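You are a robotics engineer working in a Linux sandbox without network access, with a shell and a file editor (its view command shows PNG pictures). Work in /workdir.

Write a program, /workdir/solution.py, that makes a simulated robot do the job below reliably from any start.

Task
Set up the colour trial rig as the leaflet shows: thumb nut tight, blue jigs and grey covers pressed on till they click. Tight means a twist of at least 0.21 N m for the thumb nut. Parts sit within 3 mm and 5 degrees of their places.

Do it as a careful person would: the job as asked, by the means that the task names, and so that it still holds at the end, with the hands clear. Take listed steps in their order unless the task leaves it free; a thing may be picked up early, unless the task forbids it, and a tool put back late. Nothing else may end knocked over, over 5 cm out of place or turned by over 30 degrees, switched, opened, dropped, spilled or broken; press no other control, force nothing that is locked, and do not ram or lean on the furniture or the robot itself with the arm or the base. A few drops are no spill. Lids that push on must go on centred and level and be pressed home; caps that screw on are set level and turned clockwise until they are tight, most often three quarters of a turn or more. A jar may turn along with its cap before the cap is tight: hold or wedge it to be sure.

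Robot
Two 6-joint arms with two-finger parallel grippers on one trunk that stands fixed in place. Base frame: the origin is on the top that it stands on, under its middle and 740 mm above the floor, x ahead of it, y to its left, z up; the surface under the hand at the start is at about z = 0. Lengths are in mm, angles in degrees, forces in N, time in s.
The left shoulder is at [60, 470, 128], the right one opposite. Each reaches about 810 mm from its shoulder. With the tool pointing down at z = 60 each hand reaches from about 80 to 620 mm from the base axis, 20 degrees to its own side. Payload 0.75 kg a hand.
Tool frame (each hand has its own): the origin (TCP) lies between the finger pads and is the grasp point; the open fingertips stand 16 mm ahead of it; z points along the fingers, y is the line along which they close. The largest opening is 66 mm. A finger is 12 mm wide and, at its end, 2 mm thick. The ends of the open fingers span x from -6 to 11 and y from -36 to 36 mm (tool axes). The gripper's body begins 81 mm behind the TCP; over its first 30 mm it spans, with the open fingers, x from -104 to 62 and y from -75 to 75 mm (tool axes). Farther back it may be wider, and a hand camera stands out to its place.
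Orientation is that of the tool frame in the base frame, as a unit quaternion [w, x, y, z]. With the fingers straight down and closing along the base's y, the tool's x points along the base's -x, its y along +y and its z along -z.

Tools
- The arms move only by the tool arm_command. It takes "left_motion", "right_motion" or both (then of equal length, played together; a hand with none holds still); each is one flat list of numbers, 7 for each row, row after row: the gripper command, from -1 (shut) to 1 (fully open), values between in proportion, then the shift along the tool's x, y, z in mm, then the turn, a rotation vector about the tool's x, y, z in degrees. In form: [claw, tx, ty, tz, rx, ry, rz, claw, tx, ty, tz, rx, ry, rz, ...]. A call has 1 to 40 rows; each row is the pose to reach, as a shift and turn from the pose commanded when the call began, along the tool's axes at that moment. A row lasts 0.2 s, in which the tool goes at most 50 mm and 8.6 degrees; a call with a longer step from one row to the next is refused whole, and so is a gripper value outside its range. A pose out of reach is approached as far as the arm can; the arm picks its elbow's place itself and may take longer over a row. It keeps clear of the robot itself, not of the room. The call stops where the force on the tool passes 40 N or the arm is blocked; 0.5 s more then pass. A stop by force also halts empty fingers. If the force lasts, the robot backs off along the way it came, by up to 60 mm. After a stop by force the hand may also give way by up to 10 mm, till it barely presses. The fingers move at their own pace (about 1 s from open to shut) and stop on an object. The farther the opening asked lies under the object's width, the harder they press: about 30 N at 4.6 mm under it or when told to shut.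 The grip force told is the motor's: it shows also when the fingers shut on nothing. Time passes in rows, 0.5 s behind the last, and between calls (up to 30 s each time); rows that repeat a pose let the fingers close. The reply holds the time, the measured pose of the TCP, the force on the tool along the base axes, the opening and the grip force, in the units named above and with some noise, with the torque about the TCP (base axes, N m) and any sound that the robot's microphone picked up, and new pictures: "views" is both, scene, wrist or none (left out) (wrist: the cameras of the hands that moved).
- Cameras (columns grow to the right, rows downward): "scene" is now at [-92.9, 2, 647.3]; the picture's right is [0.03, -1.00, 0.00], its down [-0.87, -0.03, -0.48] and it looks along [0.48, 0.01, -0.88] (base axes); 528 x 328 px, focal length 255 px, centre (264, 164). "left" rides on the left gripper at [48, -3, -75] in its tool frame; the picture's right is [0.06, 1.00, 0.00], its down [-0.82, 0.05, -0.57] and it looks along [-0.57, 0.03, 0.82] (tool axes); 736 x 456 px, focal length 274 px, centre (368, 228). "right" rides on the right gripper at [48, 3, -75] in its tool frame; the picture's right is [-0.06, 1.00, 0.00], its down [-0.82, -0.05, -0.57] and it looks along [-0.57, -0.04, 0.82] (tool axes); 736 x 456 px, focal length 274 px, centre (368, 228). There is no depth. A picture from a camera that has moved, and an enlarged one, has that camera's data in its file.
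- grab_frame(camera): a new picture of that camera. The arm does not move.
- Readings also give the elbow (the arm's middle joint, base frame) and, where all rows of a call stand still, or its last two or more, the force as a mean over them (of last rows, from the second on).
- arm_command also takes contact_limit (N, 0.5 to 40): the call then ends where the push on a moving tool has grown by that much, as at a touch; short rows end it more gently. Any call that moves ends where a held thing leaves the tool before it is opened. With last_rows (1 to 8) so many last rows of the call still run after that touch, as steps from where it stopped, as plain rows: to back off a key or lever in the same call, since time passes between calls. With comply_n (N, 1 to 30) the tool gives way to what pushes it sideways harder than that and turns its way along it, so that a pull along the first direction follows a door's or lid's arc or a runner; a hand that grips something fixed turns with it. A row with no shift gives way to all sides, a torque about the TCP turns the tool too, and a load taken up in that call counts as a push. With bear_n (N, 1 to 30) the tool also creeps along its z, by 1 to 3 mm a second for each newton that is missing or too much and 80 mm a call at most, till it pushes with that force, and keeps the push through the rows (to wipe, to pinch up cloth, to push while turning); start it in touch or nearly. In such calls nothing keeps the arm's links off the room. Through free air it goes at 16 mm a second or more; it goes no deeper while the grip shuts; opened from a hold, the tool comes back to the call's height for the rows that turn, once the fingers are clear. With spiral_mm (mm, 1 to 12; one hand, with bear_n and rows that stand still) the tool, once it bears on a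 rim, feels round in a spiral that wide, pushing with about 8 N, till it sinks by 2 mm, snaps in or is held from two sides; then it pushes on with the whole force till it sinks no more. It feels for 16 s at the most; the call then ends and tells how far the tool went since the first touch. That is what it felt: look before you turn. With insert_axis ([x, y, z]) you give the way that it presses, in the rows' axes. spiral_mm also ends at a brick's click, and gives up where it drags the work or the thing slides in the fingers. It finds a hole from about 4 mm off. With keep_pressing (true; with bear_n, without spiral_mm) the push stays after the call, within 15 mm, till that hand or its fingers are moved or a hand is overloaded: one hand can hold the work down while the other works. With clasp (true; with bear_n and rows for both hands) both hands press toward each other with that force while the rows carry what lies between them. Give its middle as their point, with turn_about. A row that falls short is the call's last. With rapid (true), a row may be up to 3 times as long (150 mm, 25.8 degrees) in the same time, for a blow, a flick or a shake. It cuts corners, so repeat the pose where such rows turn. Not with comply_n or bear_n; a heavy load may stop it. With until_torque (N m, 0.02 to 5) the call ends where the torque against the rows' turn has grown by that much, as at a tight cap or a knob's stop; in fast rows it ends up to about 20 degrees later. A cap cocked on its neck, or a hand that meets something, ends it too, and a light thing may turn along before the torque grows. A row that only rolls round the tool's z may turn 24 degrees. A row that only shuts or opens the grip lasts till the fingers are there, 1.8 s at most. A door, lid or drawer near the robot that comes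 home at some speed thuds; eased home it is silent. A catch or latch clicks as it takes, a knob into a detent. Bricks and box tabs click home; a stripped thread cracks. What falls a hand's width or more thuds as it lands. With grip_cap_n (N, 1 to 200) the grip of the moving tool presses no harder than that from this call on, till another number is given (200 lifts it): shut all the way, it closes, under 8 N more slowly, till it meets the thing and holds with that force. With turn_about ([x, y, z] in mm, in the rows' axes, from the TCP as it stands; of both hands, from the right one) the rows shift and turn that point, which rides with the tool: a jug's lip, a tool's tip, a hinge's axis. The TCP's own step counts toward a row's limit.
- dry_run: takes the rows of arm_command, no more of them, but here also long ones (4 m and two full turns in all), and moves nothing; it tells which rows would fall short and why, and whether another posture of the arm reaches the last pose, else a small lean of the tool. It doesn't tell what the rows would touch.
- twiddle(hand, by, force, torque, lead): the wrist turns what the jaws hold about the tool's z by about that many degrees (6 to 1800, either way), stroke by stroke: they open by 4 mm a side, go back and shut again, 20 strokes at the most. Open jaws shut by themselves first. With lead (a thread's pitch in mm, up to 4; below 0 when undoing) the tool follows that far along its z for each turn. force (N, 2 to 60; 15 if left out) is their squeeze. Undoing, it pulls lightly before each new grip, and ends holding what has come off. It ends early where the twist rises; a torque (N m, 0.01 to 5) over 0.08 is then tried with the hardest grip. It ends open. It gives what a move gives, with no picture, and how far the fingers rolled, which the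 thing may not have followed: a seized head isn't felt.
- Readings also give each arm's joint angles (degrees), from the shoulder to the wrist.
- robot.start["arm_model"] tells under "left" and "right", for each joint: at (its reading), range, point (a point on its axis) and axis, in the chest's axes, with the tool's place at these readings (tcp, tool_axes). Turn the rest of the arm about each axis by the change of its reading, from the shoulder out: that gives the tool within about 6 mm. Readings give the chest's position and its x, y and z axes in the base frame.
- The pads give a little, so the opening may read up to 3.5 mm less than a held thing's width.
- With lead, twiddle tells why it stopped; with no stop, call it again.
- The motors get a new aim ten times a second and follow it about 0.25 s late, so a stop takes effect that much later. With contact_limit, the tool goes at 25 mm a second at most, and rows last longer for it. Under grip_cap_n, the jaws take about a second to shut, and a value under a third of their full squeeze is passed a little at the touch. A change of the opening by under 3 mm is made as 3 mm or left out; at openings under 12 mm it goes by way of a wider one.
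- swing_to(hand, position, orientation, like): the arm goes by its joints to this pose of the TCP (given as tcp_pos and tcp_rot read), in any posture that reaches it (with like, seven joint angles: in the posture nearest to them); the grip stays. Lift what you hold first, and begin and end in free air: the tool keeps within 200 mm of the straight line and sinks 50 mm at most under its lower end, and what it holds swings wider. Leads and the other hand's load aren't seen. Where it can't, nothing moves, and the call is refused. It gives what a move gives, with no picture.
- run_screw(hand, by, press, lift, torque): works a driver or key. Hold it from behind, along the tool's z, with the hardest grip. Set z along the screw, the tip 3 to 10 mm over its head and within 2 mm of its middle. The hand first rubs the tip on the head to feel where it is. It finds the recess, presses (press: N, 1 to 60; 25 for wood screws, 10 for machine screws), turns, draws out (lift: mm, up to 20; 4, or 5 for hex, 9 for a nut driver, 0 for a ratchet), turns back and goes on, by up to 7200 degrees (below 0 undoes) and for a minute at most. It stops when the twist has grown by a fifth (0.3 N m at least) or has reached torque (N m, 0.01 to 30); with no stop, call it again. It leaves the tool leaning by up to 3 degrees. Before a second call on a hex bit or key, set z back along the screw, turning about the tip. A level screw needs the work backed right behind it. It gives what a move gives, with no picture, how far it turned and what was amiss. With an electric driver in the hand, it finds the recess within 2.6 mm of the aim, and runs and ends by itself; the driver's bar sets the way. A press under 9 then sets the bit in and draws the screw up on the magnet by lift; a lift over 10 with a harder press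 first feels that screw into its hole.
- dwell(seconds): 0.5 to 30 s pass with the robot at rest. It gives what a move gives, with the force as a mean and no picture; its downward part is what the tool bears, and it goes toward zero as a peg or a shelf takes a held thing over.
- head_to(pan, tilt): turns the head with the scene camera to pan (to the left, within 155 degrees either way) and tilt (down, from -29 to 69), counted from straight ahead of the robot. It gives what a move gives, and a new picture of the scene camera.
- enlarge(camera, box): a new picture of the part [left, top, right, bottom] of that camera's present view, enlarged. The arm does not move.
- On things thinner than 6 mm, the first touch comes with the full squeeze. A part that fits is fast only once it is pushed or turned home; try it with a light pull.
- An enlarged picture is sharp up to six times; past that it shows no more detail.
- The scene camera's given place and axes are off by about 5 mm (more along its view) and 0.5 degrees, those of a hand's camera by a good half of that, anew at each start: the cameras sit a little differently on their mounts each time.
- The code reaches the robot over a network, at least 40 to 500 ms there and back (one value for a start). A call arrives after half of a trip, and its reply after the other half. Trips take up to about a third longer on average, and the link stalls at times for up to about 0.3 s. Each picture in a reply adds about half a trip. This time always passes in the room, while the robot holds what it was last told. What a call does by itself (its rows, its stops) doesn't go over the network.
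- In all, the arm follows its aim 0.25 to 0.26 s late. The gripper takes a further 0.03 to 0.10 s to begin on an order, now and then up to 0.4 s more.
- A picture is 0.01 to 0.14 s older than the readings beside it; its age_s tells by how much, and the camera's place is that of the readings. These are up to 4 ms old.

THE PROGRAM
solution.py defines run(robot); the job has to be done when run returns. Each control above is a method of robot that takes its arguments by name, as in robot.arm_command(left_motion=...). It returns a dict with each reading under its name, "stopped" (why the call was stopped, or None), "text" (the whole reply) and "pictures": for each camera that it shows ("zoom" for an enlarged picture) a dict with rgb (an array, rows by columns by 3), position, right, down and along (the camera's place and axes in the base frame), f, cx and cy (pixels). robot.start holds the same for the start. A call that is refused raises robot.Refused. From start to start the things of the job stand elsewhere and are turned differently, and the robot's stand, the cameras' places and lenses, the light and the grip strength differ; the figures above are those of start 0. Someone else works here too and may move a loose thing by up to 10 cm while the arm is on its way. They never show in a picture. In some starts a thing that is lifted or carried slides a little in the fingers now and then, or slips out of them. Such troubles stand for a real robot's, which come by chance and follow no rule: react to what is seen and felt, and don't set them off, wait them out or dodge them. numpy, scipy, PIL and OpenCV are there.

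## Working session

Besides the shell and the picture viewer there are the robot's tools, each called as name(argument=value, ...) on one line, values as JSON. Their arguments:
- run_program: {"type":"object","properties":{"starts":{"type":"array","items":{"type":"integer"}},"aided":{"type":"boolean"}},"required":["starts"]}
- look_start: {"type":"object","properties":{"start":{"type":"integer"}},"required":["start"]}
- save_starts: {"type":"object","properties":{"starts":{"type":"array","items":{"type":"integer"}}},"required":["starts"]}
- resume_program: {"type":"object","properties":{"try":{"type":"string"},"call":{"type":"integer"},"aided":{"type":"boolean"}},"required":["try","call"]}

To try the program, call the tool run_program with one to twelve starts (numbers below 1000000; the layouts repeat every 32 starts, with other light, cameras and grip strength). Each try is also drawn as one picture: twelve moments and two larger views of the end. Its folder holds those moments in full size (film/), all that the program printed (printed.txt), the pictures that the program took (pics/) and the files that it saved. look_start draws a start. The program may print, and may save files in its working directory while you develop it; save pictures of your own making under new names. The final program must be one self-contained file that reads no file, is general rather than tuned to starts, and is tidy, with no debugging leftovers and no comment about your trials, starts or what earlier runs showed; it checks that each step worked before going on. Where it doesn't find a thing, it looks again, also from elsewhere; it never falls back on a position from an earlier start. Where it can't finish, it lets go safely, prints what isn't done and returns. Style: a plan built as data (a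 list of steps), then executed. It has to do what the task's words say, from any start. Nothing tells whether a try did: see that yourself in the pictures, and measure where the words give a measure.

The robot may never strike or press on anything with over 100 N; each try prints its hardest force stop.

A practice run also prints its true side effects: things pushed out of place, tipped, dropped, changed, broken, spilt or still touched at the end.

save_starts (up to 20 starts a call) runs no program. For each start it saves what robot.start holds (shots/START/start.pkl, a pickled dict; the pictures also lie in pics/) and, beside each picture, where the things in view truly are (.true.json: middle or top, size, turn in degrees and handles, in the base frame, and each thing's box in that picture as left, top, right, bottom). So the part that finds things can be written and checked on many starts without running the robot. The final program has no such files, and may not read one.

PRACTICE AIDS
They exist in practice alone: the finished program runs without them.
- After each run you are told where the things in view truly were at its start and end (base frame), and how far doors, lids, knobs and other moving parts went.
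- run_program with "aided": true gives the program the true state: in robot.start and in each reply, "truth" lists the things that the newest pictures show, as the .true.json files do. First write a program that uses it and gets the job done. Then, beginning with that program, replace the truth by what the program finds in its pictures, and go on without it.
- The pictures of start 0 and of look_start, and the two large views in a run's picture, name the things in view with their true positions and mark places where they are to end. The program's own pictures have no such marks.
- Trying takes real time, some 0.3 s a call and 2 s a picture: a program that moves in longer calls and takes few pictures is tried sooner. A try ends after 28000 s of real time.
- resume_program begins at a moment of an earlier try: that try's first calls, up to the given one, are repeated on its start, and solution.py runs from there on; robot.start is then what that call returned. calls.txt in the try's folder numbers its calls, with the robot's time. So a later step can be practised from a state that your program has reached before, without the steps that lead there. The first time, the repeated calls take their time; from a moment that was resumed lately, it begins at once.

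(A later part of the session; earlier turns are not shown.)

```bash
cd /workdir && cat src/g_planning.py src/i_cell.py
```

```text
# --------------------------------------------------------------------------
# Room to move: obstacles, routes and the choice of grasps
# --------------------------------------------------------------------------

JOINT_REACH = np.array([9, 9, 8, 4, 4, 2])  # about how far the hand goes for a degree of each joint
TIGHT, ROOMY = 1.5, 14.0  # the clearance wanted at the work, and on the way


class Thing:
    def __init__(self, kind, T, merit=0.0):
        self.kind, self.shape, self.merit = kind, kind.shape, merit
        self.T = self.surveyed = T
        self.seat = None
        self.seen_close = False
        self.failures = collections.Counter()

    @property
    def loose(self):
        return self.seat is None and self.kind in PARTS

    @property
    def middle(self):
        return apply(self.T, self.shape.centre)

    @property
    def cloud(self):
        return apply(self.T, self.shape.cloud)


class Load:
    """A thing in the hand; grip is its pose in the tool's frame, and origin the stance in which it was taken."""

    def __init__(self, thing, grip, origin=None):
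        self.thing, self.shape, self.grip, self.origin = thing, thing.shape, grip, origin


class Obstacles:
    """The table top and a cloud of points to keep away from."""

    def __init__(self, clouds):
        points = np.vstack(clouds)
        self.points = points[np.argsort(points[:, 1])]
        self.y = self.points[:, 1].copy()

    def around(self, points, T, reach):
        """The lowest of some points at pose T, and the obstacles near them, in their own frame."""
        world = apply(T, points)
        low, high = world.min(0) - reach, world.max(0) + reach
        slab = self.points[slice(*np.searchsorted(self.y, (low[1], high[1])))]
        slab = slab[slab[:, 2] > low[2]]
        return low[2] + reach, apply(inv(T), slab[(slab[:, 0] > low[0]) & (slab[:, 0] < high[0])])

    def gap(self, shape, T, reach):
        height, near = self.around(shape.points, T, reach)
        return min(height, shape.gap(near, reach))

    def clearance(self, arm, q, opening, load=None, reach=ROOMY):
        """The room round the fingers and their load; the bulkier parts of the arm need some more."""
        frames = arm.frames(q)
        T = frames[-1]
        height, near = self.around(np.vstack(finger_points(opening)), T, reach)
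        near[:, 1] = np.abs(near[:, 1]) - opening / 2
        return min(height, FINGER.gap(near, reach), self.gap(PALM, T, reach + 5) - 5,
                   self.gap(LIMB, frames[2], reach + 5) - 5,
                   self.gap(load.shape, T @ load.grip, reach) if load else reach)


def raised(arm, q, height):
    """A posture with the tool higher, and nearer to the shoulder where the reach calls for it."""
    T = arm.tool(q)
    inward = unit((arm.shoulder - T[:3, 3]) * (1, 1, 0))
    for pull in (0, 0.3, 0.6, 1, -0.5) if height else ():
        higher = arm.solve(shift(*(height * (UP + pull * inward))) @ T, 2)
        if higher is not None and np.abs(higher - q).max() < 50:
            return higher
    return q


def route(arm, goal, obstacles, opening, margin=ROOMY):
    """Postures to pass on the way to a goal: over the things on the table, and no higher than needed."""
    start = arm.q

    def room(q):
        return obstacles.clearance(arm, q, opening, arm.load, margin)

    def underside(q):
        load = [apply(arm.load.grip, arm.load.shape.points)] if arm.load else []
        return apply(arm.tool(q), np.vstack([*finger_points(opening), PALM.points] + load))[:, 2].min()

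    def free(a, b, least):
        shares = np.linspace(0, 1, int(np.abs(b - a) @ JOINT_REACH / 25) + 3)[1:]
        return all(room(a + (b - a) * share) >= least for share in np.random.default_rng(0).permutation(shares))

    leaving, arriving = min(room(start), margin) - 2, min(room(goal), margin) - 2
    near = np.linalg.norm(arm.tool(start)[:3, 3] - arm.tool(goal)[:3, 3]) < 80
    if near and free(start, goal, min(leaving, arriving)):
        return [goal]
    for level in (100, 130, 165, 205, 250):
        first, last = (raised(arm, q, max(level - underside(q), 0)) for q in (start, goal))
        if free(start, first, leaving) and free(last, goal, arriving) and free(first, last, margin - 2):
            return [first, last, goal]
    way = explore(start, goal, lambda a, b: free(a, b, min(leaving, arriving)))
    if way is None:
        raise Trouble("no free way for the %s arm" % arm.name)
    return way


def explore(start, goal, free):
    """Grows trees of free moves from both ends till they meet. Returns the shortened way, or None."""
    rng, trees = np.random.default_rng(0), ([[start]], [[goal]])

    def nearest(tree, q):
        return min(tree, key=lambda branch: np.abs(branch[-1] - q) @ JOINT_REACH)

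    for turn in range(1200):
        aim = start + (goal - start) * rng.uniform(-0.1, 1.1, 6) + rng.normal((0, -15, 0, 0, 0, 0), (14, 14, 18, 18, 18, 18))
        aim = np.clip(aim, np.r_[JOINT_LOW[:4] + 5, 20, -170], JOINT_HIGH - 5)
        branch = nearest(trees[turn % 2], aim)
        q = branch[-1] + (aim - branch[-1]) * min(1, 200 / (np.abs(aim - branch[-1]) @ JOINT_REACH))
        if free(branch[-1], q):
            trees[turn % 2].append(branch + [q])
            other = nearest(trees[1 - turn % 2], q)
            if free(q, other[-1]):
                way, short = (branch + [q] + other[::-1])[::1 - turn % 2 * 2], []
                while len(way) > 1:
                    way = way[next(k for k in range(len(way) - 1, 0, -1) if k == 1 or free(way[0], way[k])):]
                    short.append(way[0])
                return short
    return None


def strain(q):
    """What speaks against a posture: a stretched elbow, and a wrist near its limits."""
    return (max(0, 55 - q[2]) / 10 + max(0, q[2] - 155) / 10 + abs(q[3]) / 50 + (q[5] / 130) ** 2
            + max(0, q[4] - 112) / 10 + max(0, 35 - q[4]) / 10)


class Stance:
    """The hand at a thing: where it grips, and where it hovers empty and loaded."""

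    def __init__(self, arm, grasp, place, opening, empty, loaded, cost):
        self.arm, self.grasp, self.place, self.opening = arm, grasp, place, opening
        self.empty, self.loaded, self.cost = empty, loaded, cost

    def way(self, hover):
        """The shift from the grip to a hover."""
        return self.arm.tool(hover)[:3, 3] - (self.place @ self.grasp.T)[:3, 3]


def stance(arm, thing, grasp, place, obstacles, lift=0.0, limit=np.inf):
    """Plans a grasp of a thing at a place, which it has to leave straight up by lift. None if there is no room."""
    T = place @ grasp.T
    q = arm.solve(T)
    if q is None or strain(q) >= limit:
        return None
    gaps = {grasp.width + spare: obstacles.clearance(arm, q, grasp.width + spare, reach=6) for spare in (14, 8)}
    opening = max(gaps, key=lambda width: min(gaps[width], 3) + width / 100)
    if gaps[opening] < TIGHT:
        return None
    itself, load = Obstacles([apply(place, thing.shape.cloud)]), Load(thing, inv(grasp.T))

    def hover(direction, least, clear):
        for distance in range(15, 170, 15):
            there = arm.solve(shift(*(direction * distance)) @ T, 3)
            if there is None or np.abs(there - q).max() > 50 or obstacles.clearance(arm, there, opening, reach=2) < TIGHT:
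                return None
            if distance >= least and clear(there) >= ROOMY - 2:
                return there
        return None

    empty = hover(-T[:3, 2], 60, lambda there: min(o.clearance(arm, there, opening) for o in (obstacles, itself)))
    if empty is None:
        return None
    loaded = q if lift is None else hover(UP, lift + 15, lambda there: obstacles.clearance(arm, there, grasp.width, load))
    if loaded is None:
        return None
    cost = max(strain(q), strain(loaded)) + (6 - gaps[opening]) / 3 + (opening < grasp.width + 10) / 2
    return Stance(arm, grasp, place, opening, empty, loaded, cost)


def best_stance(arm, thing, grasp, places, obstacles, lift=0.0, limit=np.inf):
    """The cheapest stance at any of some (pose, cost) places."""
    hand = apply(grasp.T, np.vstack([*finger_points(grasp.width + 8), PALM.points]))
    rows = np.array([place[2] for place, _ in places])
    upright = (rows[:, :3] @ grasp.T[:3, 2] < -0.25) & ((hand @ rows[:, :3].T).min(0) + rows[:, 3] > TIGHT)
    postures = [(arm.solve(place @ grasp.T), place, cost) for (place, cost), ok in zip(places, upright) if ok and cost < limit]
    best = None
    for _, place, cost in sorted((p for p in postures if p[0] is not None), key=lambda p: strain(p[0]) + p[2]):
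        found = stance(arm, thing, grasp, place, obstacles, lift, limit - cost)
        if found and found.cost + cost < limit:
            found.cost += cost
            best, limit = found, found.cost
    return best


def alike(kind, T):
    """The poses in which a thing looks as it does at T, at no cost."""
    return [(T @ rz(yaw), 0.0) for yaw in kind.turns]


EASY = {True: 7.5, False: 14.0}  # the most that a good move costs, to the rig or to the table
Move = collections.namedtuple("Move", "thing pick put cost final")


class Destination:
    """Some (pose, cost) places for a thing; it remembers the best stance there for each arm and grasp."""

    def __init__(self, thing, places, obstacles, lift=0.0, final=False):
        self.thing, self.obstacles, self.final = thing, obstacles, final
        self.grasps = sorted((g for g in thing.kind.grasps if places and not (final and g.rough)), key=lambda g: g.cost)
        self.stance = functools.cache(lambda arm, grasp: best_stance(arm, thing, grasp, places, obstacles, lift))

    def move(self, arms, T, limit=np.inf):
        """The best move that brings the thing here from pose T, or None."""
        thing, best = self.thing, None
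        for grasp, arm in itertools.product(self.grasps, arms):
            cost = grasp.cost + 1.5 * thing.failures[arm, grasp]
            pick = cost < limit and best_stance(arm, thing, grasp, alike(thing.kind, T), self.obstacles, 0, limit - cost)
            put = pick and self.stance(arm, grasp)
            if put and cost + pick.cost + put.cost < limit:
                limit = cost + pick.cost + put.cost
                best = Move(thing, pick, put, limit, self.final)
        return best


def free_spots(thing, obstacles, rig):
    """A few roomy points of the table, near both the thing and the rig, with their costs."""
    x, y = rig.T[:2, 3]
    spots = np.mgrid[130:500:20, y - 390:y + 390:20].reshape(2, -1).T
    room = cKDTree(obstacles.points[:, :2]).query(spots)[0] - thing.shape.radius
    cost = np.maximum(60 - room, 0) / 15 + np.linalg.norm(spots - thing.middle[:2], axis=1) / 300
    cost += np.linalg.norm(spots - (x - 80, y), axis=1) / 200
    hidden = (spots[:, 0] > x) & (np.abs(spots[:, 1] - y) < 190)
    chosen = []
    for k in np.argsort(cost):
        if room[k] > 8 and not hidden[k] and all(np.linalg.norm(spots[k] - spots[j]) > 110 for j in chosen):
            chosen.append(k)
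    return [(spots[k], cost[k]) for k in chosen[:5]]


def releases(thing, spots, tilts, leans=(0, 12, -12, 22, -22)):
    """Poses at some spots from which the thing, let go, comes to lie with one of the tilts."""
    shape = thing.shape
    lies = [(toppled(tilt + lean, shape) @ rz(spin), abs(lean) / 10)
            for tilt in tilts for lean in leans for spin in ((90, -90) if shape.round else (0,))]
    return [(shift(*spot) @ rz(yaw) @ T, cost + extra) for spot, cost in spots
            for yaw in range(0, 360, 30) for T, extra in lies]


def righting(thing, spots, obstacles):
    """The destination at which a thing comes to lie in a handier way than now."""
    tilts = thing.kind.tilts
    return Destination(thing, releases(thing, spots, tilts[:tilts.index(thing.kind.lie(thing.T))]), obstacles)


def restaging(arms, thing, spots, obstacles, onward):
    """The destination at which a thing lies as it does now, but can go on to one of the onward destinations."""
    places, known = [], {}
    for place, cost in releases(thing, spots, [thing.kind.lie(thing.T)], (0,)):
        key = tuple(np.r_[place[:2, 3], 10 * place[:3, 2], 10 * place[:3, 0] * (not thing.shape.round)].round())
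        if key not in known:
            known[key] = next(filter(None, (d.move(arms, place, EASY[d.final]) for d in onward)), None)
        if known[key]:
            places.append((place, cost + known[key].cost))
    return Destination(thing, places, obstacles)


def lying_over(thing, T, others):
    """Those of the others that a thing at pose T would meet when it is lifted."""
    raised = [inv(shift(z=height) @ T) for height in range(4, 120, 4)]
    near = [t for t in others if t is not thing
            and np.linalg.norm((t.middle - apply(T, thing.shape.centre))[:2]) < t.shape.radius + thing.shape.radius]
    return [t for t in near if t.middle[2] > T[2, 3] - 15
            and any(thing.shape.gap(apply(back, t.cloud), 0) < -(1 if thing.kind is SHIELD else 2.5) for back in raised)]
# --------------------------------------------------------------------------
# The work cell: what is known about it, and looking at it with the hands
# --------------------------------------------------------------------------


WALL = np.mgrid[180:181, -800:800:16, 8:400:16].reshape(3, -1).T  # behind the leaflet, in its frame


def farthest_apart(postures, count):
    """A varied choice of postures, in an order that is short to go through."""
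    Q, weights = np.array(postures), np.array([2, 2, 1.5, 1, 1.3, 0.5])
    chosen = [np.abs(Q - np.median(Q, 0)).sum(1).argmin()]
    while len(chosen) < min(count, len(Q)):
        chosen.append(np.min([np.linalg.norm((Q - Q[k]) * weights, axis=1) for k in chosen], 0).argmax())
    order = [chosen.pop(0)]
    while chosen:
        order.append(chosen.pop(np.argmin([np.abs(Q[k] - Q[order[-1]]).max() for k in chosen])))
    return Q[order]


class Cell:
    def __init__(self, robot):
        self.robot = robot
        self.arms = [Arm(robot, "left"), Arm(robot, "right")]
        self.things, self.rig, self.clutter = [], None, np.zeros((0, 3))
        self.upset = set()  # kinds of which a thing may have fallen over
        self.at_work, self.sightings = None, []
        self.scene, self.scene_error = None, np.eye(4)

    # What is where

    def standing(self):
        """The things that are in no hand."""
        held = [arm.load.thing for arm in self.arms if arm.load]
        return [t for t in self.things if t not in held]

    def loose(self, kind=None):
        return [t for t in self.standing() if t.loose and kind in (None, t.kind)]

    def obstacles(self, *ignored):
        wall = [apply(t.T, WALL) for t in self.things if t.kind is LEAFLET]
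        return Obstacles([self.clutter, TRUNK.cloud] + wall + [t.cloud for t in self.standing() if t not in ignored])

    def neighbours(self, thing):
        return [(t.shape, t.T) for t in self.standing() if t is not thing and t.kind is not LEAFLET
                and np.linalg.norm(t.middle - thing.middle) < t.shape.radius + thing.shape.radius + 60]

    # Moving about

    @staticmethod
    def parking(arm):
        return arm.solve(shift(200, -520 * arm.side, 300) @ DOWN)

    def park(self):
        if self.at_work:
            self.travel(self.at_work, self.parking(self.at_work))
            self.at_work = None

    def travel(self, arm, goal, opening=None, margin=ROOMY):
        """Takes an arm to a posture, with the other one out of its way."""
        if self.at_work is not arm:
            self.park()
            self.at_work = arm
        widest = arm.width if arm.load else max(arm.width, opening or 0)
        arm.sweep(route(arm, goal, self.obstacles(), widest, margin), opening=opening)

    def viewpoints(self, arm, target, distance, tilts, margin):
        """Postures in free air from which the hand's camera sees a point."""
        obstacles, postures = self.obstacles(), []
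        for azimuth, tilt, roll in itertools.product(range(0, 360, 30), tilts, range(0, 360, 45)):
            q = arm.solve(gazing(arm, target, distance, azimuth, tilt, roll), 8)
            if (q is not None and abs(q[3]) < 80 and abs(q[5]) < 150
                    and obstacles.clearance(arm, q, FULL_OPENING, reach=margin) >= margin):
                postures.append(q)
        return postures

    # Looking with the scene camera

    def scene_view(self):
        view = View(self.scene, camera_pose(self.scene) @ self.scene_error)
        view.screens = [(TRUNK, np.eye(4))] + [limb for arm in self.arms for limb in arm.limbs()]
        return view

    def survey(self, pan=0):
        self.park()
        overview = self.robot.head_to(pan=pan, tilt=58)["pictures"]["scene"]
        tiles = [self.robot.enlarge(camera="scene", box=tile)["pictures"]["zoom"] for tile in TILES]
        self.scene = stitched(overview, tiles)
        self.read_scene()

    def read_scene(self):
        view = self.scene_view()
        missing = {kind: 1 for kind in FIXTURES if not any(t.kind is kind for t in self.things)}
        if missing:
            self.things += find(Overhead(view, self.things), missing, self.things)
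            self.rig = next((t for t in self.things if t.kind is BASE), None)
        self.clutter = self.take_stock(view).clutter(self.things)

    def align_scene(self):
        """Corrects the scene camera's place, so that it shows the rig where the hands found it."""
        view = self.scene_view()
        given, points = view.T, corners((-85, 85), (-85, 85), [30])
        pixels = view.project(apply(self.rig.surveyed, points))

        def misfit(twist):
            view.T = given @ from_twist(twist)
            return np.r_[(view.project(apply(self.rig.T, points)) - pixels).ravel() / 0.5, twist / (4, 4, 7, 0.5, 0.5, 0.5)]

        self.scene_error = from_twist(least_squares(misfit, np.zeros(6)).x)
        self.things = [self.rig]
        self.read_scene()

    def take_stock(self, view, centre=None, radius=np.inf):
        """Brings the loose things up to date: all of them, or those that a hand sees round a point."""
        close = centre is not None
        old = [t for t in self.loose() if not close or np.linalg.norm(t.middle - centre) < radius]
        known = [t for t in self.standing() if t not in old]
        flat = Overhead(view, known)
        region = BENCH & (np.linalg.norm(GRID - view.on_level(view.project(centre), 0), axis=2) < radius) if close else BENCH
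        self.things = [t for t in self.things if t not in old]
        wanted = {kind: kind.count - sum(t.kind is kind for t in self.things) for kind in PARTS}
        found = find(flat, wanted, known, region, self.upset, old)
        for new in found:
            same = [t for t in old if t.kind is new.kind and np.linalg.norm(t.middle - new.middle) < 25]
            thing = min(same, key=lambda t: np.linalg.norm(t.middle - new.middle), default=new)
            if close or not thing.seen_close or np.linalg.norm(thing.middle - new.middle) > 8:
                thing.T, thing.seen_close = new.T, close
            thing.merit = new.merit
            self.things.append(thing)
            self.clutter = self.clutter[np.linalg.norm((self.clutter - thing.middle)[:, :2], axis=1) > thing.shape.radius + 15]
            old = [t for t in old if t is not thing]
        for thing in old:
            if not flat.refutes(thing) and sum(t.kind is thing.kind for t in self.things) < thing.kind.count:
                thing.merit = 0.0
                self.things.append(thing)
        return flat

    # Looking with the hands

    def view(self, arm):
        view = hand_view(arm, arm.picture())
        view.screens = [(TRUNK, np.eye(4))] + ([(arm.load.shape, arm.pose @ arm.load.grip)] if arm.load else [])
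        return view

    def calibrate(self, arm):
        """Looks at the base from many sides, to learn where the hand and its camera truly are."""
        for q in farthest_apart(self.viewpoints(arm, apply(self.rig.T, (0, 0, 30)), 250, (10, 25, 40), 45), 9):
            self.travel(arm, q, FULL_OPENING, margin=35)
            view = self.view(arm)
            found = seek_landmark(BASE.shape, self.rig.T, view, 20 if arm.calibrated else 46)
            if found.support > 0.65:
                self.sightings.append(Sighting(arm, arm.joints, self.rig, view, found))
                adjust(self.arms, self.sightings)
                arm.calibrated = sum(s.arm is arm for s in self.sightings) >= 3

    def look_for(self, thing, arm):
        """Looks at a loose thing from where the hand is. Returns whether it is there."""
        view, centre = self.view(arm), thing.middle
        for radius in (thing.shape.radius + 65, 200):
            self.take_stock(view, centre, radius)
            if thing in self.things:
                return thing.merit > 0
        return False

    def search(self, kind):
        """Goes over the table with the hands' cameras till a loose thing of a kind shows."""
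        self.upset.add(kind)
        for x, y in ((150, 0), (0, -200), (150, -330), (-170, -330), (-170, 0), (0, 200), (-170, 280), (180, 300)):
            target = self.rig.T[:3, 3] + (x, y, 0)
            postures = [(arm, q) for arm in self.arms for q in self.viewpoints(arm, target, 300, (0, 15, 30), 25)]
            if postures and not self.loose(kind):
                arm, q = min(postures, key=lambda option: strain(option[1]) + 5 * option[0].tool(option[1])[2, 2])
                self.travel(arm, q, FULL_OPENING)
                self.take_stock(self.view(arm), target, 240)

    def drift(self, view):
        """The small move that takes the rig from where it is known to where this view shows it."""
        members = [t for t in self.things if t is self.rig or (t.seat and t.kind not in (JIG, COVER))]
        assembly = joined([(t.shape, inv(self.rig.T) @ t.T) for t in members])
        others = [(t.shape, t.T) for t in self.things if t.seat and t not in members]
        found = fit(assembly, self.rig.T, [view], (1.5, 1.5, 1, 0.25, 0.25, 0.3), (8, 5, 4, 3, 3), others)
        return found.T @ inv(self.rig.T)

    def refit(self, thing, view, sigma, T=None):
        """Fits a thing near its known pose, or near T."""
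        return fit(thing.shape, thing.T if T is None else T, [view], sigma, (12, 8, 6, 4, 3, 3), self.neighbours(thing))

    def check_grip(self, arm, view):
        """Measures how the load lies in the hand; it may have slid along the pads or swung between them."""
        load, tool, view.screens = arm.load, arm.pose, []

        def measured(slide):
            return fit(load.shape, tool @ from_twist(slide) @ load.grip, [view], (2, 0.6, 2, 1, 3, 1),
                       (12, 8, 6, 4, 3, 3), frame=tool)

        found = measured(np.zeros(6))
        if found.support < 0.8:
            down = -tool[2, :3] * (1, 0, 1)
            slides = [np.r_[down * mm, 0, turn, 0] for mm in (0, 4, 8) for turn in (0, -9, 9, -18, 18)]
            best = max(map(measured, slides[1:]), key=lambda other: other.support)
            found = best if best.support > found.support + 0.06 else found
        load.grip = inv(tool) @ found.T
        view.screens = [(TRUNK, np.eye(4)), (load.shape, found.T)]
        return found
```

```bash
cd /workdir && cat src/h_survey.py src/j_skills.py src/k_assembly.py
```

```text
# --------------------------------------------------------------------------
# Finding things: a picture is laid flat on the table and matched by colour
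# --------------------------------------------------------------------------

CELL = 2.0
GRID = np.stack(np.meshgrid(np.arange(-60, 730, CELL), np.arange(-900, 760, CELL), [0.0], indexing="ij"), -1)[:, :, 0]
BENCH = (GRID[..., 0] < 700) & (GRID[..., 1] > -740) & (GRID[..., 1] < 560)
BLACK, ORANGE = (-3, -0.55, 0, 0.35, 0, 0.22), (-1.2, 0.6, 0.2, 0.9, -0.25, 0.45)
PALETTE = {  # ranges of brightness, red over green and blue over green, counted from the table's
    "table": [(-0.9, 0.45, -0.06, 0.035, -0.06, 0.04)],
    "base": [(-1.2, -0.25, -0.2, -0.025, 0.06, 0.24)],
    "paper": [(-0.25, 0.8, 0.07, 0.17, -0.02, 0.075)],
    "white": [(0, 0.8, 0.07, 0.32, -0.02, 0.07)],
    "steel": [(-0.55, 0.8, 0.035, 0.15, 0.025, 0.12)],
    "cover": [(-0.7, 0.7, 0, 0.17, 0.085, 0.2)],
    "red": [(-1.8, 0.2, 0.8, 2.2, -0.1, 0.35)],
    "yellow": [(-1.6, 0.4, 0.12, 0.55, -2, -0.3)],
    "brass": [(-1.8, -0.2, 0.12, 0.55, -1.3, -0.2)],
    "jig": [(-1.2, 0.4, -0.3, 0.3, 0.24, 0.7), ORANGE],
    "stem": [BLACK, ORANGE],
    "black": [BLACK],
}
ZOOM = 4
TILES = [[132 * i, 41 + 82 * j, 132 * i + 132, 123 + 82 * j] for j in range(3) for i in range(4)]


def stitched(overview, tiles):
    """One sharp picture from an overview and enlarged parts of it, in the overview's colours."""
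    rgb = cv2.resize(overview["rgb"], None, fx=ZOOM, fy=ZOOM, interpolation=cv2.INTER_CUBIC)
    for (left, top, right, bottom), tile in zip(TILES, tiles):
        coarse = overview["rgb"][top:bottom, left:right].astype(np.float32)
        small = cv2.resize(tile["rgb"], coarse.shape[1::-1], interpolation=cv2.INTER_AREA).astype(np.float32)
        ratio = (cv2.GaussianBlur(coarse, (0, 0), 9) + 8) / (cv2.GaussianBlur(small, (0, 0), 9) + 8)
        size = ((right - left) * ZOOM, (bottom - top) * ZOOM)
        sharp = (cv2.resize(tile["rgb"], size, interpolation=cv2.INTER_AREA) + 8.0) * cv2.resize(ratio, size) - 8
        rgb[top * ZOOM:bottom * ZOOM, left * ZOOM:right * ZOOM] = np.clip(sharp, 0, 255)
    return dict(overview, rgb=rgb, **{key: overview[key] * ZOOM for key in ("f", "cx", "cy")})


def grown(mask, mm):
    size = 2 * int(round(mm / CELL)) + 1
    return cv2.dilate(mask.astype(np.uint8), cv2.getStructuringElement(cv2.MORPH_ELLIPSE, (size, size))) > 0


def window(image, corner, size):
    """A part of a map, with zeros where it reaches over the map's edge."""
    out = np.zeros(size, np.float32)
    low, high = np.clip(corner, 0, image.shape), np.clip(corner + size, 0, image.shape)
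    if np.all(high > low):
        a, b = low - corner, high - corner
        out[a[0]:b[0], a[1]:b[1]] = image[low[0]:high[0], low[1]:high[1]]
    return out


class Overhead:
    """A view laid flat on the table: where each material's colour shows, and what is accounted for."""

    def __init__(self, view, known=()):
        self.view = view
        pixels = view.project(GRID)
        self.open = view.shows(pixels) & (view.depth(GRID) > 20)
        for shape, T in view.screens:
            self.open &= ~grown(self.painted(shape, T) > 0, 6)
        colours = view.sample(colour_of(view.rgb), pixels)
        bare = self.open & BENCH & (GRID[..., 0] > 60)
        for thing in known:
            bare &= self.painted(thing.shape, thing.T) == 0
        colours -= self.table_colour(colours[bare if bare.any() else BENCH])
        self.maps = {tag: np.any([cv2.inRange(colours, r[::2], r[1::2]) for r in ranges], 0) & self.open
                     for tag, ranges in PALETTE.items()}
        self.odd = self.open & ~self.maps["table"]
        for thing in known:
            self.account_for(thing)

    @staticmethod
    def table_colour(colours):
        """The commonest greenish colour."""
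        colours = colours[::max(len(colours) // 3000, 1)]
        green = colours[colours[:, 1] <= np.percentile(colours[:, 1], 70)]
        crowd = cKDTree(green[:, 1:]).query_ball_point(green[:, 1:], 0.02, return_length=True)
        return np.median(green[np.abs(green[:, 1:] - green[crowd.argmax(), 1:]).max(1) < 0.04], 0)

    def cast(self, points):
        """The map cells (row, column) on which points show."""
        eye = self.view.eye
        flat = eye[:2] + (points[..., :2] - eye[:2]) * eye[2] / np.maximum(eye[2] - points[..., 2:], 0.12 * eye[2])
        return (flat - GRID[0, 0, :2]) / CELL

    def painted(self, shape, T, corner=(0, 0), size=GRID.shape[:2]):
        """For each cell the number of the shape's solid that shows there, or 0."""
        image = np.zeros(size, np.uint8)
        eye = apply(inv(T), self.view.eye)
        for k in np.argsort([-np.linalg.norm(s.centre - eye) for s in shape.solids]):
            cells = (self.cast(apply(T, shape.solids[k].points)) - corner)[:, ::-1]
            hull = cv2.convexHull(cells.astype(np.float32))[:, 0]
            hull -= 0.45 * unit(hull - hull.mean(0))
            cv2.fillConvexPoly(image, np.rint(hull * 16).astype(np.int32), int(k) + 1, shift=4)
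        return image

    def account_for(self, thing):
        """Takes a thing's own colours off the maps; what lies on top of it stays."""
        image, tags = self.painted(thing.shape, thing.T), [s.tag for s in thing.shape.solids]
        near = grown(image > 0, 4)
        own = np.zeros_like(near)
        for tag in set(tags):
            own |= self.maps[tag] & grown(np.isin(image, 1 + np.flatnonzero(np.array(tags) == tag)), 4)
        own = near & grown(own, 2) if thing.kind is not LEAFLET else near
        self.maps = {tag: image & ~own for tag, image in self.maps.items()}
        self.odd &= ~own

    def evidence(self, kind):
        """For each of a kind's materials, and for its surroundings, what each cell says for or against it."""
        against = -0.4 * self.odd - self.maps["table"]
        layers = {s.tag: np.where(self.maps[s.tag], 1, against) for s in kind.shape.solids}
        layers["around"] = -0.7 * self.maps[kind.colour]
        layers["decides"] = self.odd | self.maps["table"]
        return {name: layer.astype(np.float32) for name, layer in layers.items()}

    def match(self, kind, T, reach, evidence):
        """Slides a thing over the map by up to reach. Returns the best score (1 at most) and pose."""
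        cells = np.clip(self.cast(apply(T, kind.shape.points)), -20, np.array(GRID.shape[:2]) + 20)
        corner = np.floor(cells.min(0)).astype(int) - 5
        size, slack = np.ceil(cells.max(0)).astype(int) + 6 - corner, int(reach / CELL)
        image, tags = self.painted(kind.shape, T, corner, size), np.array([""] + [s.tag for s in kind.shape.solids])

        def total(name, mask):
            return cv2.matchTemplate(window(evidence[name], corner - slack, size + 2 * slack),
                                     mask.astype(np.float32), cv2.TM_CCORR)

        scores = sum(total(tag, (tags == tag)[image]) for tag in set(tags[1:]))
        scores += total("around", grown(image > 0, 8) & ~grown(image > 0, 2))
        scores /= 0.7 * total("decides", image > 0) + 0.3 * np.count_nonzero(image) + 1
        best = np.unravel_index(scores.argmax(), scores.shape)
        eye, middle = self.view.eye, apply(T, kind.shape.centre)
        return scores[best], shift(*(np.array(best) - slack) * CELL * (1 - middle[2] / eye[2])) @ T

    def refutes(self, thing):
        """Whether the view shows that a thing is not at its place."""
        image = self.painted(thing.shape, thing.T) > 0
        return np.count_nonzero(image & self.maps["table"]) > 0.25 * np.count_nonzero(image)

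    def seeds(self, kind, region):
        """Points of the table on which the kind's colour shows."""
        spread = kind.shape.radius / 4 / CELL
        density = cv2.GaussianBlur((self.maps[kind.colour] & region).astype(np.float32), (0, 0), spread)
        peaks = (density == ndimage.maximum_filter(density, int(2 * spread) * 2 + 1)) & (density > 0.12)
        chosen = []
        for point in GRID[peaks][np.argsort(-density[peaks])][:400]:
            if all(np.linalg.norm(point - other) > 0.6 * kind.shape.radius for other in chosen):
                chosen.append(point)
        return chosen[:30]

    def guesses(self, kind, region, tilts):
        """Likely poses of things of a kind, as (score, pose): a few for each seed and way of lying."""
        evidence, eye, radius, found = self.evidence(kind), self.view.eye, kind.shape.radius, []

        def best(T, yaws, reach):
            middle = apply(T, kind.shape.centre)
            return max((self.match(kind, about(middle, rz(yaw)) @ T, reach, evidence) for yaw in yaws),
                       key=lambda option: option[0])

        for seed, tilt in itertools.product(self.seeds(kind, region), tilts):
            T = toppled(tilt, kind.shape)
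            T = shift(*(seed + (eye - seed) * apply(T, kind.shape.centre)[2] / eye[2])[:2]) @ T
            step = 2.5 if kind in FIXTURES else 15
            yaws = np.arange(-10, 11, step) if kind in FIXTURES else np.arange(0, 360 / (1 if tilt % 180 else len(kind.turns)), step)
            score, T = best(T, yaws, 0.7 * radius + 8)
            for turn in (0, 180) if kind is COVER and tilt else (0,):
                T = about(apply(T, kind.shape.centre), rz(turn)) @ T
                for _ in range(4 if kind in FIXTURES else 2):
                    score, T = best(T, (0, -step / 3, step / 3) if len(yaws) > 1 else (0,), radius / 6 + 2)
                if score > 0.2 and not any(np.all(np.abs(to_twist(inv(T) @ other)) < 4) for _, other in found):
                    found.append((score, T))
        return found

    def clutter(self, things):
        """Points on whatever else may stand on the table, as high as its outline in the picture allows."""
        odd = self.odd & ~self.maps["yellow"]
        for thing in things:
            odd &= ~grown(self.painted(thing.shape, thing.T) > 0, 24)
        odd = cv2.morphologyEx(odd.astype(np.uint8), cv2.MORPH_OPEN, np.ones((3, 3), np.uint8))
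        points, columns = GRID[::3, ::3][odd[::3, ::3] > 0], []
        odd = grown(odd, 4)
        for height in range(0, 170, 8):
            cells = np.rint(self.cast(points + height * UP)).astype(int)
            points = points[odd[tuple(np.clip(cells, 0, np.array(odd.shape) - 1).T)]]
            columns.append(points + (height + 4) * UP)
        return np.vstack(columns)


FLAT, LOOSE = (5, 5, 0.5, 0.4, 0.4, 8), (6, 6, 5, 7, 7, 8)


def lifted(shape, T, eye, supports):
    """The pose drawn toward the eye till the shape no longer sinks into the table or other things."""
    middle = apply(T, shape.centre)
    for height in range(0, 90, 2):
        there = shift(*(eye - middle) * height / (eye[2] - middle[2])) @ T
        points = apply(there, shape.cloud[::4])
        if points[:, 2].min() > -1.5 and all(other.gap(apply(inv(place), points), 0) > -3.6 for other, place in supports):
            return there
    return T


def fitted(kind, T, view, things):
    """Fits a guess to the picture's edges: as it would lie on the table, or else leaning on other things."""
    shape, middle = kind.shape, apply(T, kind.shape.centre)
    reach = int(np.clip(7 * view.f / np.linalg.norm(middle - view.eye), 7, 16))
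    reaches = (reach, int(0.7 * reach), 5, 4, 3, 3)
    near = [(t.shape, t.T) for t in things if np.linalg.norm(t.middle - middle) < t.shape.radius + shape.radius + 60]
    best = fit(shape, T, [view], FLAT, reaches, near)
    if kind in FIXTURES or best.support > 0.93 or all(s.gap(apply(inv(P) @ T, shape.cloud), 9) > 8 for s, P in near):
        return best
    for _ in range(2):
        leaning = fit(shape, lifted(shape, T, view.eye, near), [view], LOOSE, reaches, near)
        T = leaning.T
    return leaning if leaning.support > best.support + 0.04 and apply(T, shape.points)[:, 2].min() > -3 else best


def find(flat, wanted, known, region=BENCH, upset=(), hints=()):
    """Finds up to wanted[kind] things beside the known ones. Only kinds in upset may lie in unusual ways."""
    view, found = flat.view, []
    queue = [(2, None, thing.kind, thing.T) for thing in hints]
    queue += [(0.5 + score / 2, None, kind, T) for kind in wanted if wanted[kind]
              for score, T in flat.guesses(kind, region, kind.tilts if kind in upset else kind.usual)]
    evidence = functools.lru_cache(None)(lambda kind, count: flat.evidence(kind))
    while queue:
        queue.sort(key=lambda entry: entry[0])
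        merit, rated, kind, T = queue.pop()
        if merit < (0.5 if kind in FIXTURES else 0.6):
            break
        if sum(t.kind is kind for t in found) == wanted[kind]:
            continue
        if rated == len(found):
            found.append(Thing(kind, T, merit))
            flat.account_for(found[-1])
        elif flat.match(kind, T, 8, evidence(kind, len(found)))[0] > 0.2:
            result = fitted(kind, T, view, known + found)
            score = flat.match(kind, result.T, 2, evidence(kind, len(found)))[0]
            unusual = kind.lie(result.T) not in kind.usual + kind.tilts[:1]
            if score > 0.2:
                queue.append((0.4 * score + 0.6 * result.support - 0.04 * unusual, len(found), kind, result.T))
    return found
# --------------------------------------------------------------------------
# Taking things and putting them down
# --------------------------------------------------------------------------


def takeable(arms, thing, obstacles, limit=np.inf):
    return any(best_stance(arm, thing, grasp, alike(thing.kind, thing.T), obstacles, 0, limit - grasp.cost)
               for grasp in thing.kind.grasps for arm in arms)


def clearing(cell, things):
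    """A move that takes one of some things out of the way, or None."""
    for thing in things:
        obstacles = cell.obstacles(thing)
        spots = [s for s in free_spots(thing, obstacles, cell.rig) if np.linalg.norm(s[0] - thing.middle[:2]) > 90]
        as_it_lies = Destination(thing, releases(thing, spots, [thing.kind.lie(thing.T)]), obstacles)
        move = righting(thing, spots, obstacles).move(cell.arms, thing.T) or as_it_lies.move(cell.arms, thing.T)
        if move:
            return move
    return None


def hemmed_in(cell, seats):
    """The loose things that the hands could not take once the rig has grown up to their turn."""
    found, grown_up = [], []
    for kind, group in itertools.groupby(seats, lambda seat: seat.kind):
        grown_up += [apply(cell.rig.T @ seat.T, kind.shape.cloud) for seat in group]
        fixed = Obstacles(grown_up + [TRUNK.cloud] + [t.cloud for t in cell.things if not t.loose])
        found += [t for t in cell.loose(kind)
                  if np.linalg.norm(t.middle - cell.rig.middle) < 260 and not takeable(cell.arms, t, fixed, 6)]
    return found


def next_move(cell, kind, goals, lift):
    """The best move toward getting a thing of a kind to one of the goals: straight there, or by way of the table."""
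    arms, loose = cell.arms, cell.loose()
    in_the_way = [t for t in loose if t.kind is not kind and (
        t in lying_over(cell.rig, cell.rig.T, loose) or t in lying_over(Thing(kind, goals[0][0]), goals[0][0], loose))]
    covered = {t: lying_over(t, t.T, loose) for t in cell.loose(kind)}
    things = [t for t in covered if not covered[t]]
    move = clearing(cell, in_the_way or ([] if things else sum(covered.values(), [])))
    if move:
        return move

    def options(thing):
        """Ways to move a thing, the shortest first."""
        obstacles = cell.obstacles(thing)
        direct = Destination(thing, goals, obstacles, lift, final=True)
        yield direct.move(arms, thing.T, EASY[True])
        spots = free_spots(thing, obstacles, cell.rig)
        righted = righting(thing, spots, obstacles)
        yield righted.move(arms, thing.T, EASY[False])
        yield restaging(arms, thing, spots, obstacles, (direct, righted)).move(arms, thing.T) if takeable(
            arms, thing, obstacles) else None
        yield direct.move(arms, thing.T) or righted.move(arms, thing.T)

    things = things or list(covered)
    for moves in zip(*map(options, things)):
        if any(moves):
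            return min(filter(None, moves), key=lambda m: m.cost - m.thing.seen_close + 3 * (m.thing.merit == 0))
    for thing in things:
        move = clearing(cell, sorted((t for t in loose if t is not thing and np.linalg.norm(t.middle - thing.middle) < 130),
                                     key=lambda t: np.linalg.norm(t.middle - thing.middle)))
        if move:
            return move
    raise Trouble("no way to take a %s" % kind.name)


def close_in(arm, T, back):
    """Goes to the tool pose T along the fingers, from that far back."""
    arm.settle(T @ shift(z=12 - back), 2, 3)
    arm.glide(T @ shift(z=-14), 12)
    arm.settle(T @ shift(z=-12), 2, 5, 2)
    arm.glide(T, 5)
    arm.settle(T, 1.2, 0.9, 3)


def grip(cell, thing, pick):
    """Shuts the fingers on a thing, coming from the stance's hover."""
    arm = pick.arm
    close_in(arm, pick.place @ pick.grasp.T, np.linalg.norm(pick.way(pick.empty)))
    arm.set_opening(0)
    if not -6 < arm.width - pick.grasp.width < 3:
        raise Trouble("the %s was missed" % thing.kind.name)
    arm.load = Load(thing, inv(pick.grasp.T), pick)


def confirmed(cell, move):
    """Looks at the thing from the hover. Returns the move fitted to what is seen, or None if it has to be planned anew."""
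    thing, pick = move.thing, move.pick
    cell.travel(pick.arm, pick.empty, pick.opening)
    if not cell.look_for(thing, pick.arm):
        thing.failures[pick.arm, pick.grasp] += 1
        return None
    place = min((T for T, _ in alike(thing.kind, thing.T)), key=lambda T: np.abs(T - pick.place)[:3, :3].sum())
    change = to_twist(inv(pick.place) @ place)
    if np.linalg.norm(change[:3]) > 15 or np.linalg.norm(change[3:]) > 12:
        return None
    pick = stance(pick.arm, thing, pick.grasp, place, cell.obstacles(thing))
    if pick and abs(pick.opening - pick.arm.opening) > 2:
        pick.arm.set_opening(pick.opening)
    return pick and move._replace(pick=pick)


def let_go(put):
    """Opens the fingers and draws them back."""
    arm = put.arm
    if arm.load:
        arm.load.thing.T = arm.pose @ arm.load.grip
    arm.set_opening(put.opening)
    arm.load = None
    arm.glide(shift(*put.way(put.empty)) @ arm.pose, 12)


def set_down(cell, put):
    """Lays the load on the table and looks how it has come to lie."""
    arm, load, thing = put.arm, put.arm.load, put.arm.load.thing
    cell.travel(arm, put.loaded)
    cell.check_grip(arm, cell.view(arm))
    T = put.place @ put.grasp.T
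    lowest = [apply(place, thing.shape.points)[:, 2].min() for place in (put.place, T @ load.grip)]
    T = shift(z=lowest[0] - lowest[1]) @ T
    arm.glide(shift(z=6) @ T, 10)
    arm.glide(shift(z=-0.5) @ T, 4, free=False)
    let_go(put)
    lie = thing.kind.lie(thing.T)
    cell.upset |= {thing.kind} if lie not in thing.kind.usual else set()
    level = min((rx(lie) @ rz(yaw) for yaw in thing.kind.turns), key=lambda R: angle_between(R[2, :3], thing.T[2, :3]))
    thing.T = about(thing.middle, swing(thing.T[:3, :3] @ level[2, :3], UP)) @ thing.T
    thing.T = shift(z=-apply(thing.T, thing.shape.points)[:, 2].min()) @ thing.T
    cell.look_for(thing, arm)


def fetch(cell, kind, goals, lift):
    """Takes up a thing of a kind so that it can go to one of the goals. Returns the stance for that."""
    for _ in range(12):
        if not cell.loose(kind):
            cell.upset.add(kind)
            cell.survey()
            cell.search(kind)
        if not cell.loose(kind):
            raise Trouble("no %s is to be seen" % kind.name)
        move = confirmed(cell, next_move(cell, kind, goals, lift))
        if move:
            thing, pick, arm = move.thing, move.pick, move.pick.arm
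            thing.failures[arm, pick.grasp] += 1
            grip(cell, thing, pick)
            cell.check_grip(arm, cell.view(arm))
            arm.glide(shift(*pick.way(pick.loaded)) @ arm.pose, 12)
            if move.final:
                return move.put
            set_down(cell, move.put)
            thing.failures.clear()
    raise Trouble("no %s could be taken up" % kind.name)


def make_safe(cell):
    """After a trouble: puts a load back where it was taken from, and draws the hand clear."""
    arm = cell.at_work
    if arm is None:
        return
    arm.read(cell.robot.dwell(seconds=0.5))
    if arm.load and arm.width < arm.load.origin.grasp.width - 7:
        cell.upset.add(arm.load.thing.kind)
        cell.things.remove(arm.load.thing) if arm.load.thing.loose else None
        arm.load = None
    elif arm.load and arm.load.thing.loose:
        rise(cell, arm, UP)
        set_down(cell, arm.load.origin)
    elif arm.squeeze > 5 and arm.width > 3:
        arm.load = None
        arm.set_opening(arm.width + 10)
    rise(cell, arm, -arm.pose[:3, 2])


def rise(cell, arm, direction):
    """Moves in a straight line till the hand and its load are in free air."""
    obstacles, goal = cell.obstacles(), None
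    for distance in range(0, 130, 10):
        q = arm.solve(shift(*(direction * distance)) @ arm.pose, 1)
        if q is None:
            break
        goal = arm.tool(q)
        if obstacles.clearance(arm, q, arm.width, arm.load) >= ROOMY:
            break
    if goal is not None:
        arm.glide(goal, 8, free=False)
# --------------------------------------------------------------------------
# Putting the rig together
# --------------------------------------------------------------------------

SEARCH = [(0, 0), (0, 0)] + [tuple(ring(radius, 0, n=6)[k, :2]) for radius in (1.3, 2.5) for k in (0, 3, 1, 4, 2, 5)]
HEAD_GRASPS = [g for along in (19, -19) for g in from_above(88, 4, 20, (0, 180), (0, 12, -12), along)]
CROWN_GRASPS = from_above(19, 5, 25.2, (0, 180), (0, 12, -12))


class Seat:
    """A place on the rig. catches are the heights over it at which the part may land on a rim on its way down."""

    def __init__(self, name, kind, T, catches, host=None):
        self.name, self.kind, self.T, self.catches, self.host = name, kind, T, catches, host
        self.thing = None


def align(cell, put, seat):
    """Hovers over the seat, measuring both the grip and the rig. Returns the pose that the load is to reach."""
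    arm, load = put.arm, put.arm.load
    cell.travel(arm, put.loaded)
    for _ in range(2):
        view = cell.view(arm)
        cell.check_grip(arm, view)
        if seat.host:
            host = seat.host.thing
            place = cell.refit(host, view, (1.5, 1.5, 1, 0.5, 0.5, 3)).T @ inv(host.T) @ put.place
        else:
            place = cell.drift(view) @ put.place
        arm.glide(shift(z=seat.catches[0] + 7) @ place @ inv(load.grip), 10)
    return place


def thread_on(arm, place, catches):
    """Lowers the load past each catch, trying a little to the sides where it lands on a rim."""
    def above(height, aside=(0, 0)):
        return shift(*aside, height) @ place @ inv(arm.load.grip)

    for catch in catches:
        for aside in SEARCH:
            if catch == catches[0]:
                arm.settle(above(catch + 3, aside), 0.5, 2)
            else:
                arm.glide(above(catch + 3, aside), 5, free=False)
            arm.glide(above(catch - 8, aside), 3, free=False)
            if (arm.pose @ arm.load.grip)[2, 3] - place[2, 3] < catch - 3.5:
                break
        else:
            raise Trouble("the %s does not go on" % arm.load.thing.kind.name)
    return above


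def inspect(cell, seat, arm, sigma=(1.5, 1.5, 4, 1.5, 1.5, 4)):
    """Measures how the part lies in its seat: its shift and turn from there, in the seat's axes."""
    view, thing = cell.view(arm), seat.thing
    drift = cell.drift(view)
    found = cell.refit(thing, view, sigma, drift @ thing.T)
    if found.support < 0.5:
        thing.seat = seat.thing = None
        cell.upset.add(thing.kind)
        raise Trouble("the %s is not in its place" % seat.name)
    seen, goal = inv(drift) @ found.T, cell.rig.T @ seat.T
    turns = [heading((inv(goal) @ seen)[:3, 0])] if thing.shape.round else thing.kind.turns
    return min((to_twist(inv(goal) @ seen @ rz(-yaw)) for yaw in turns), key=lambda twist: abs(twist[5])), seen


def put_on(cell, seat):
    """Fetches a part and slides it down onto its seat."""
    kind, goal = seat.kind, cell.rig.T @ seat.T
    if seat.host:
        goal = seat.host.thing.T @ inv(seat.host.T) @ seat.T
    goals = [(goal @ rz(yaw), abs(yaw) / 180) for yaw in range(-180, 180, 15)] if kind is JIG else alike(kind, goal)
    put = fetch(cell, kind, goals, seat.catches[0])
    arm, thing = put.arm, put.arm.load.thing
    above = thread_on(arm, align(cell, put, seat), seat.catches)
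    arm.glide(above(-1), 5, free=False)
    let_go(put)
    thing.T, thing.seat, seat.thing = shift(z=max(thing.T[2, 3] - goal[2, 3], 0)) @ put.place, seat, thing
    error, seen = inspect(cell, seat, arm)
    thing.T = seen if kind in (JIG, COVER) else put.place
```

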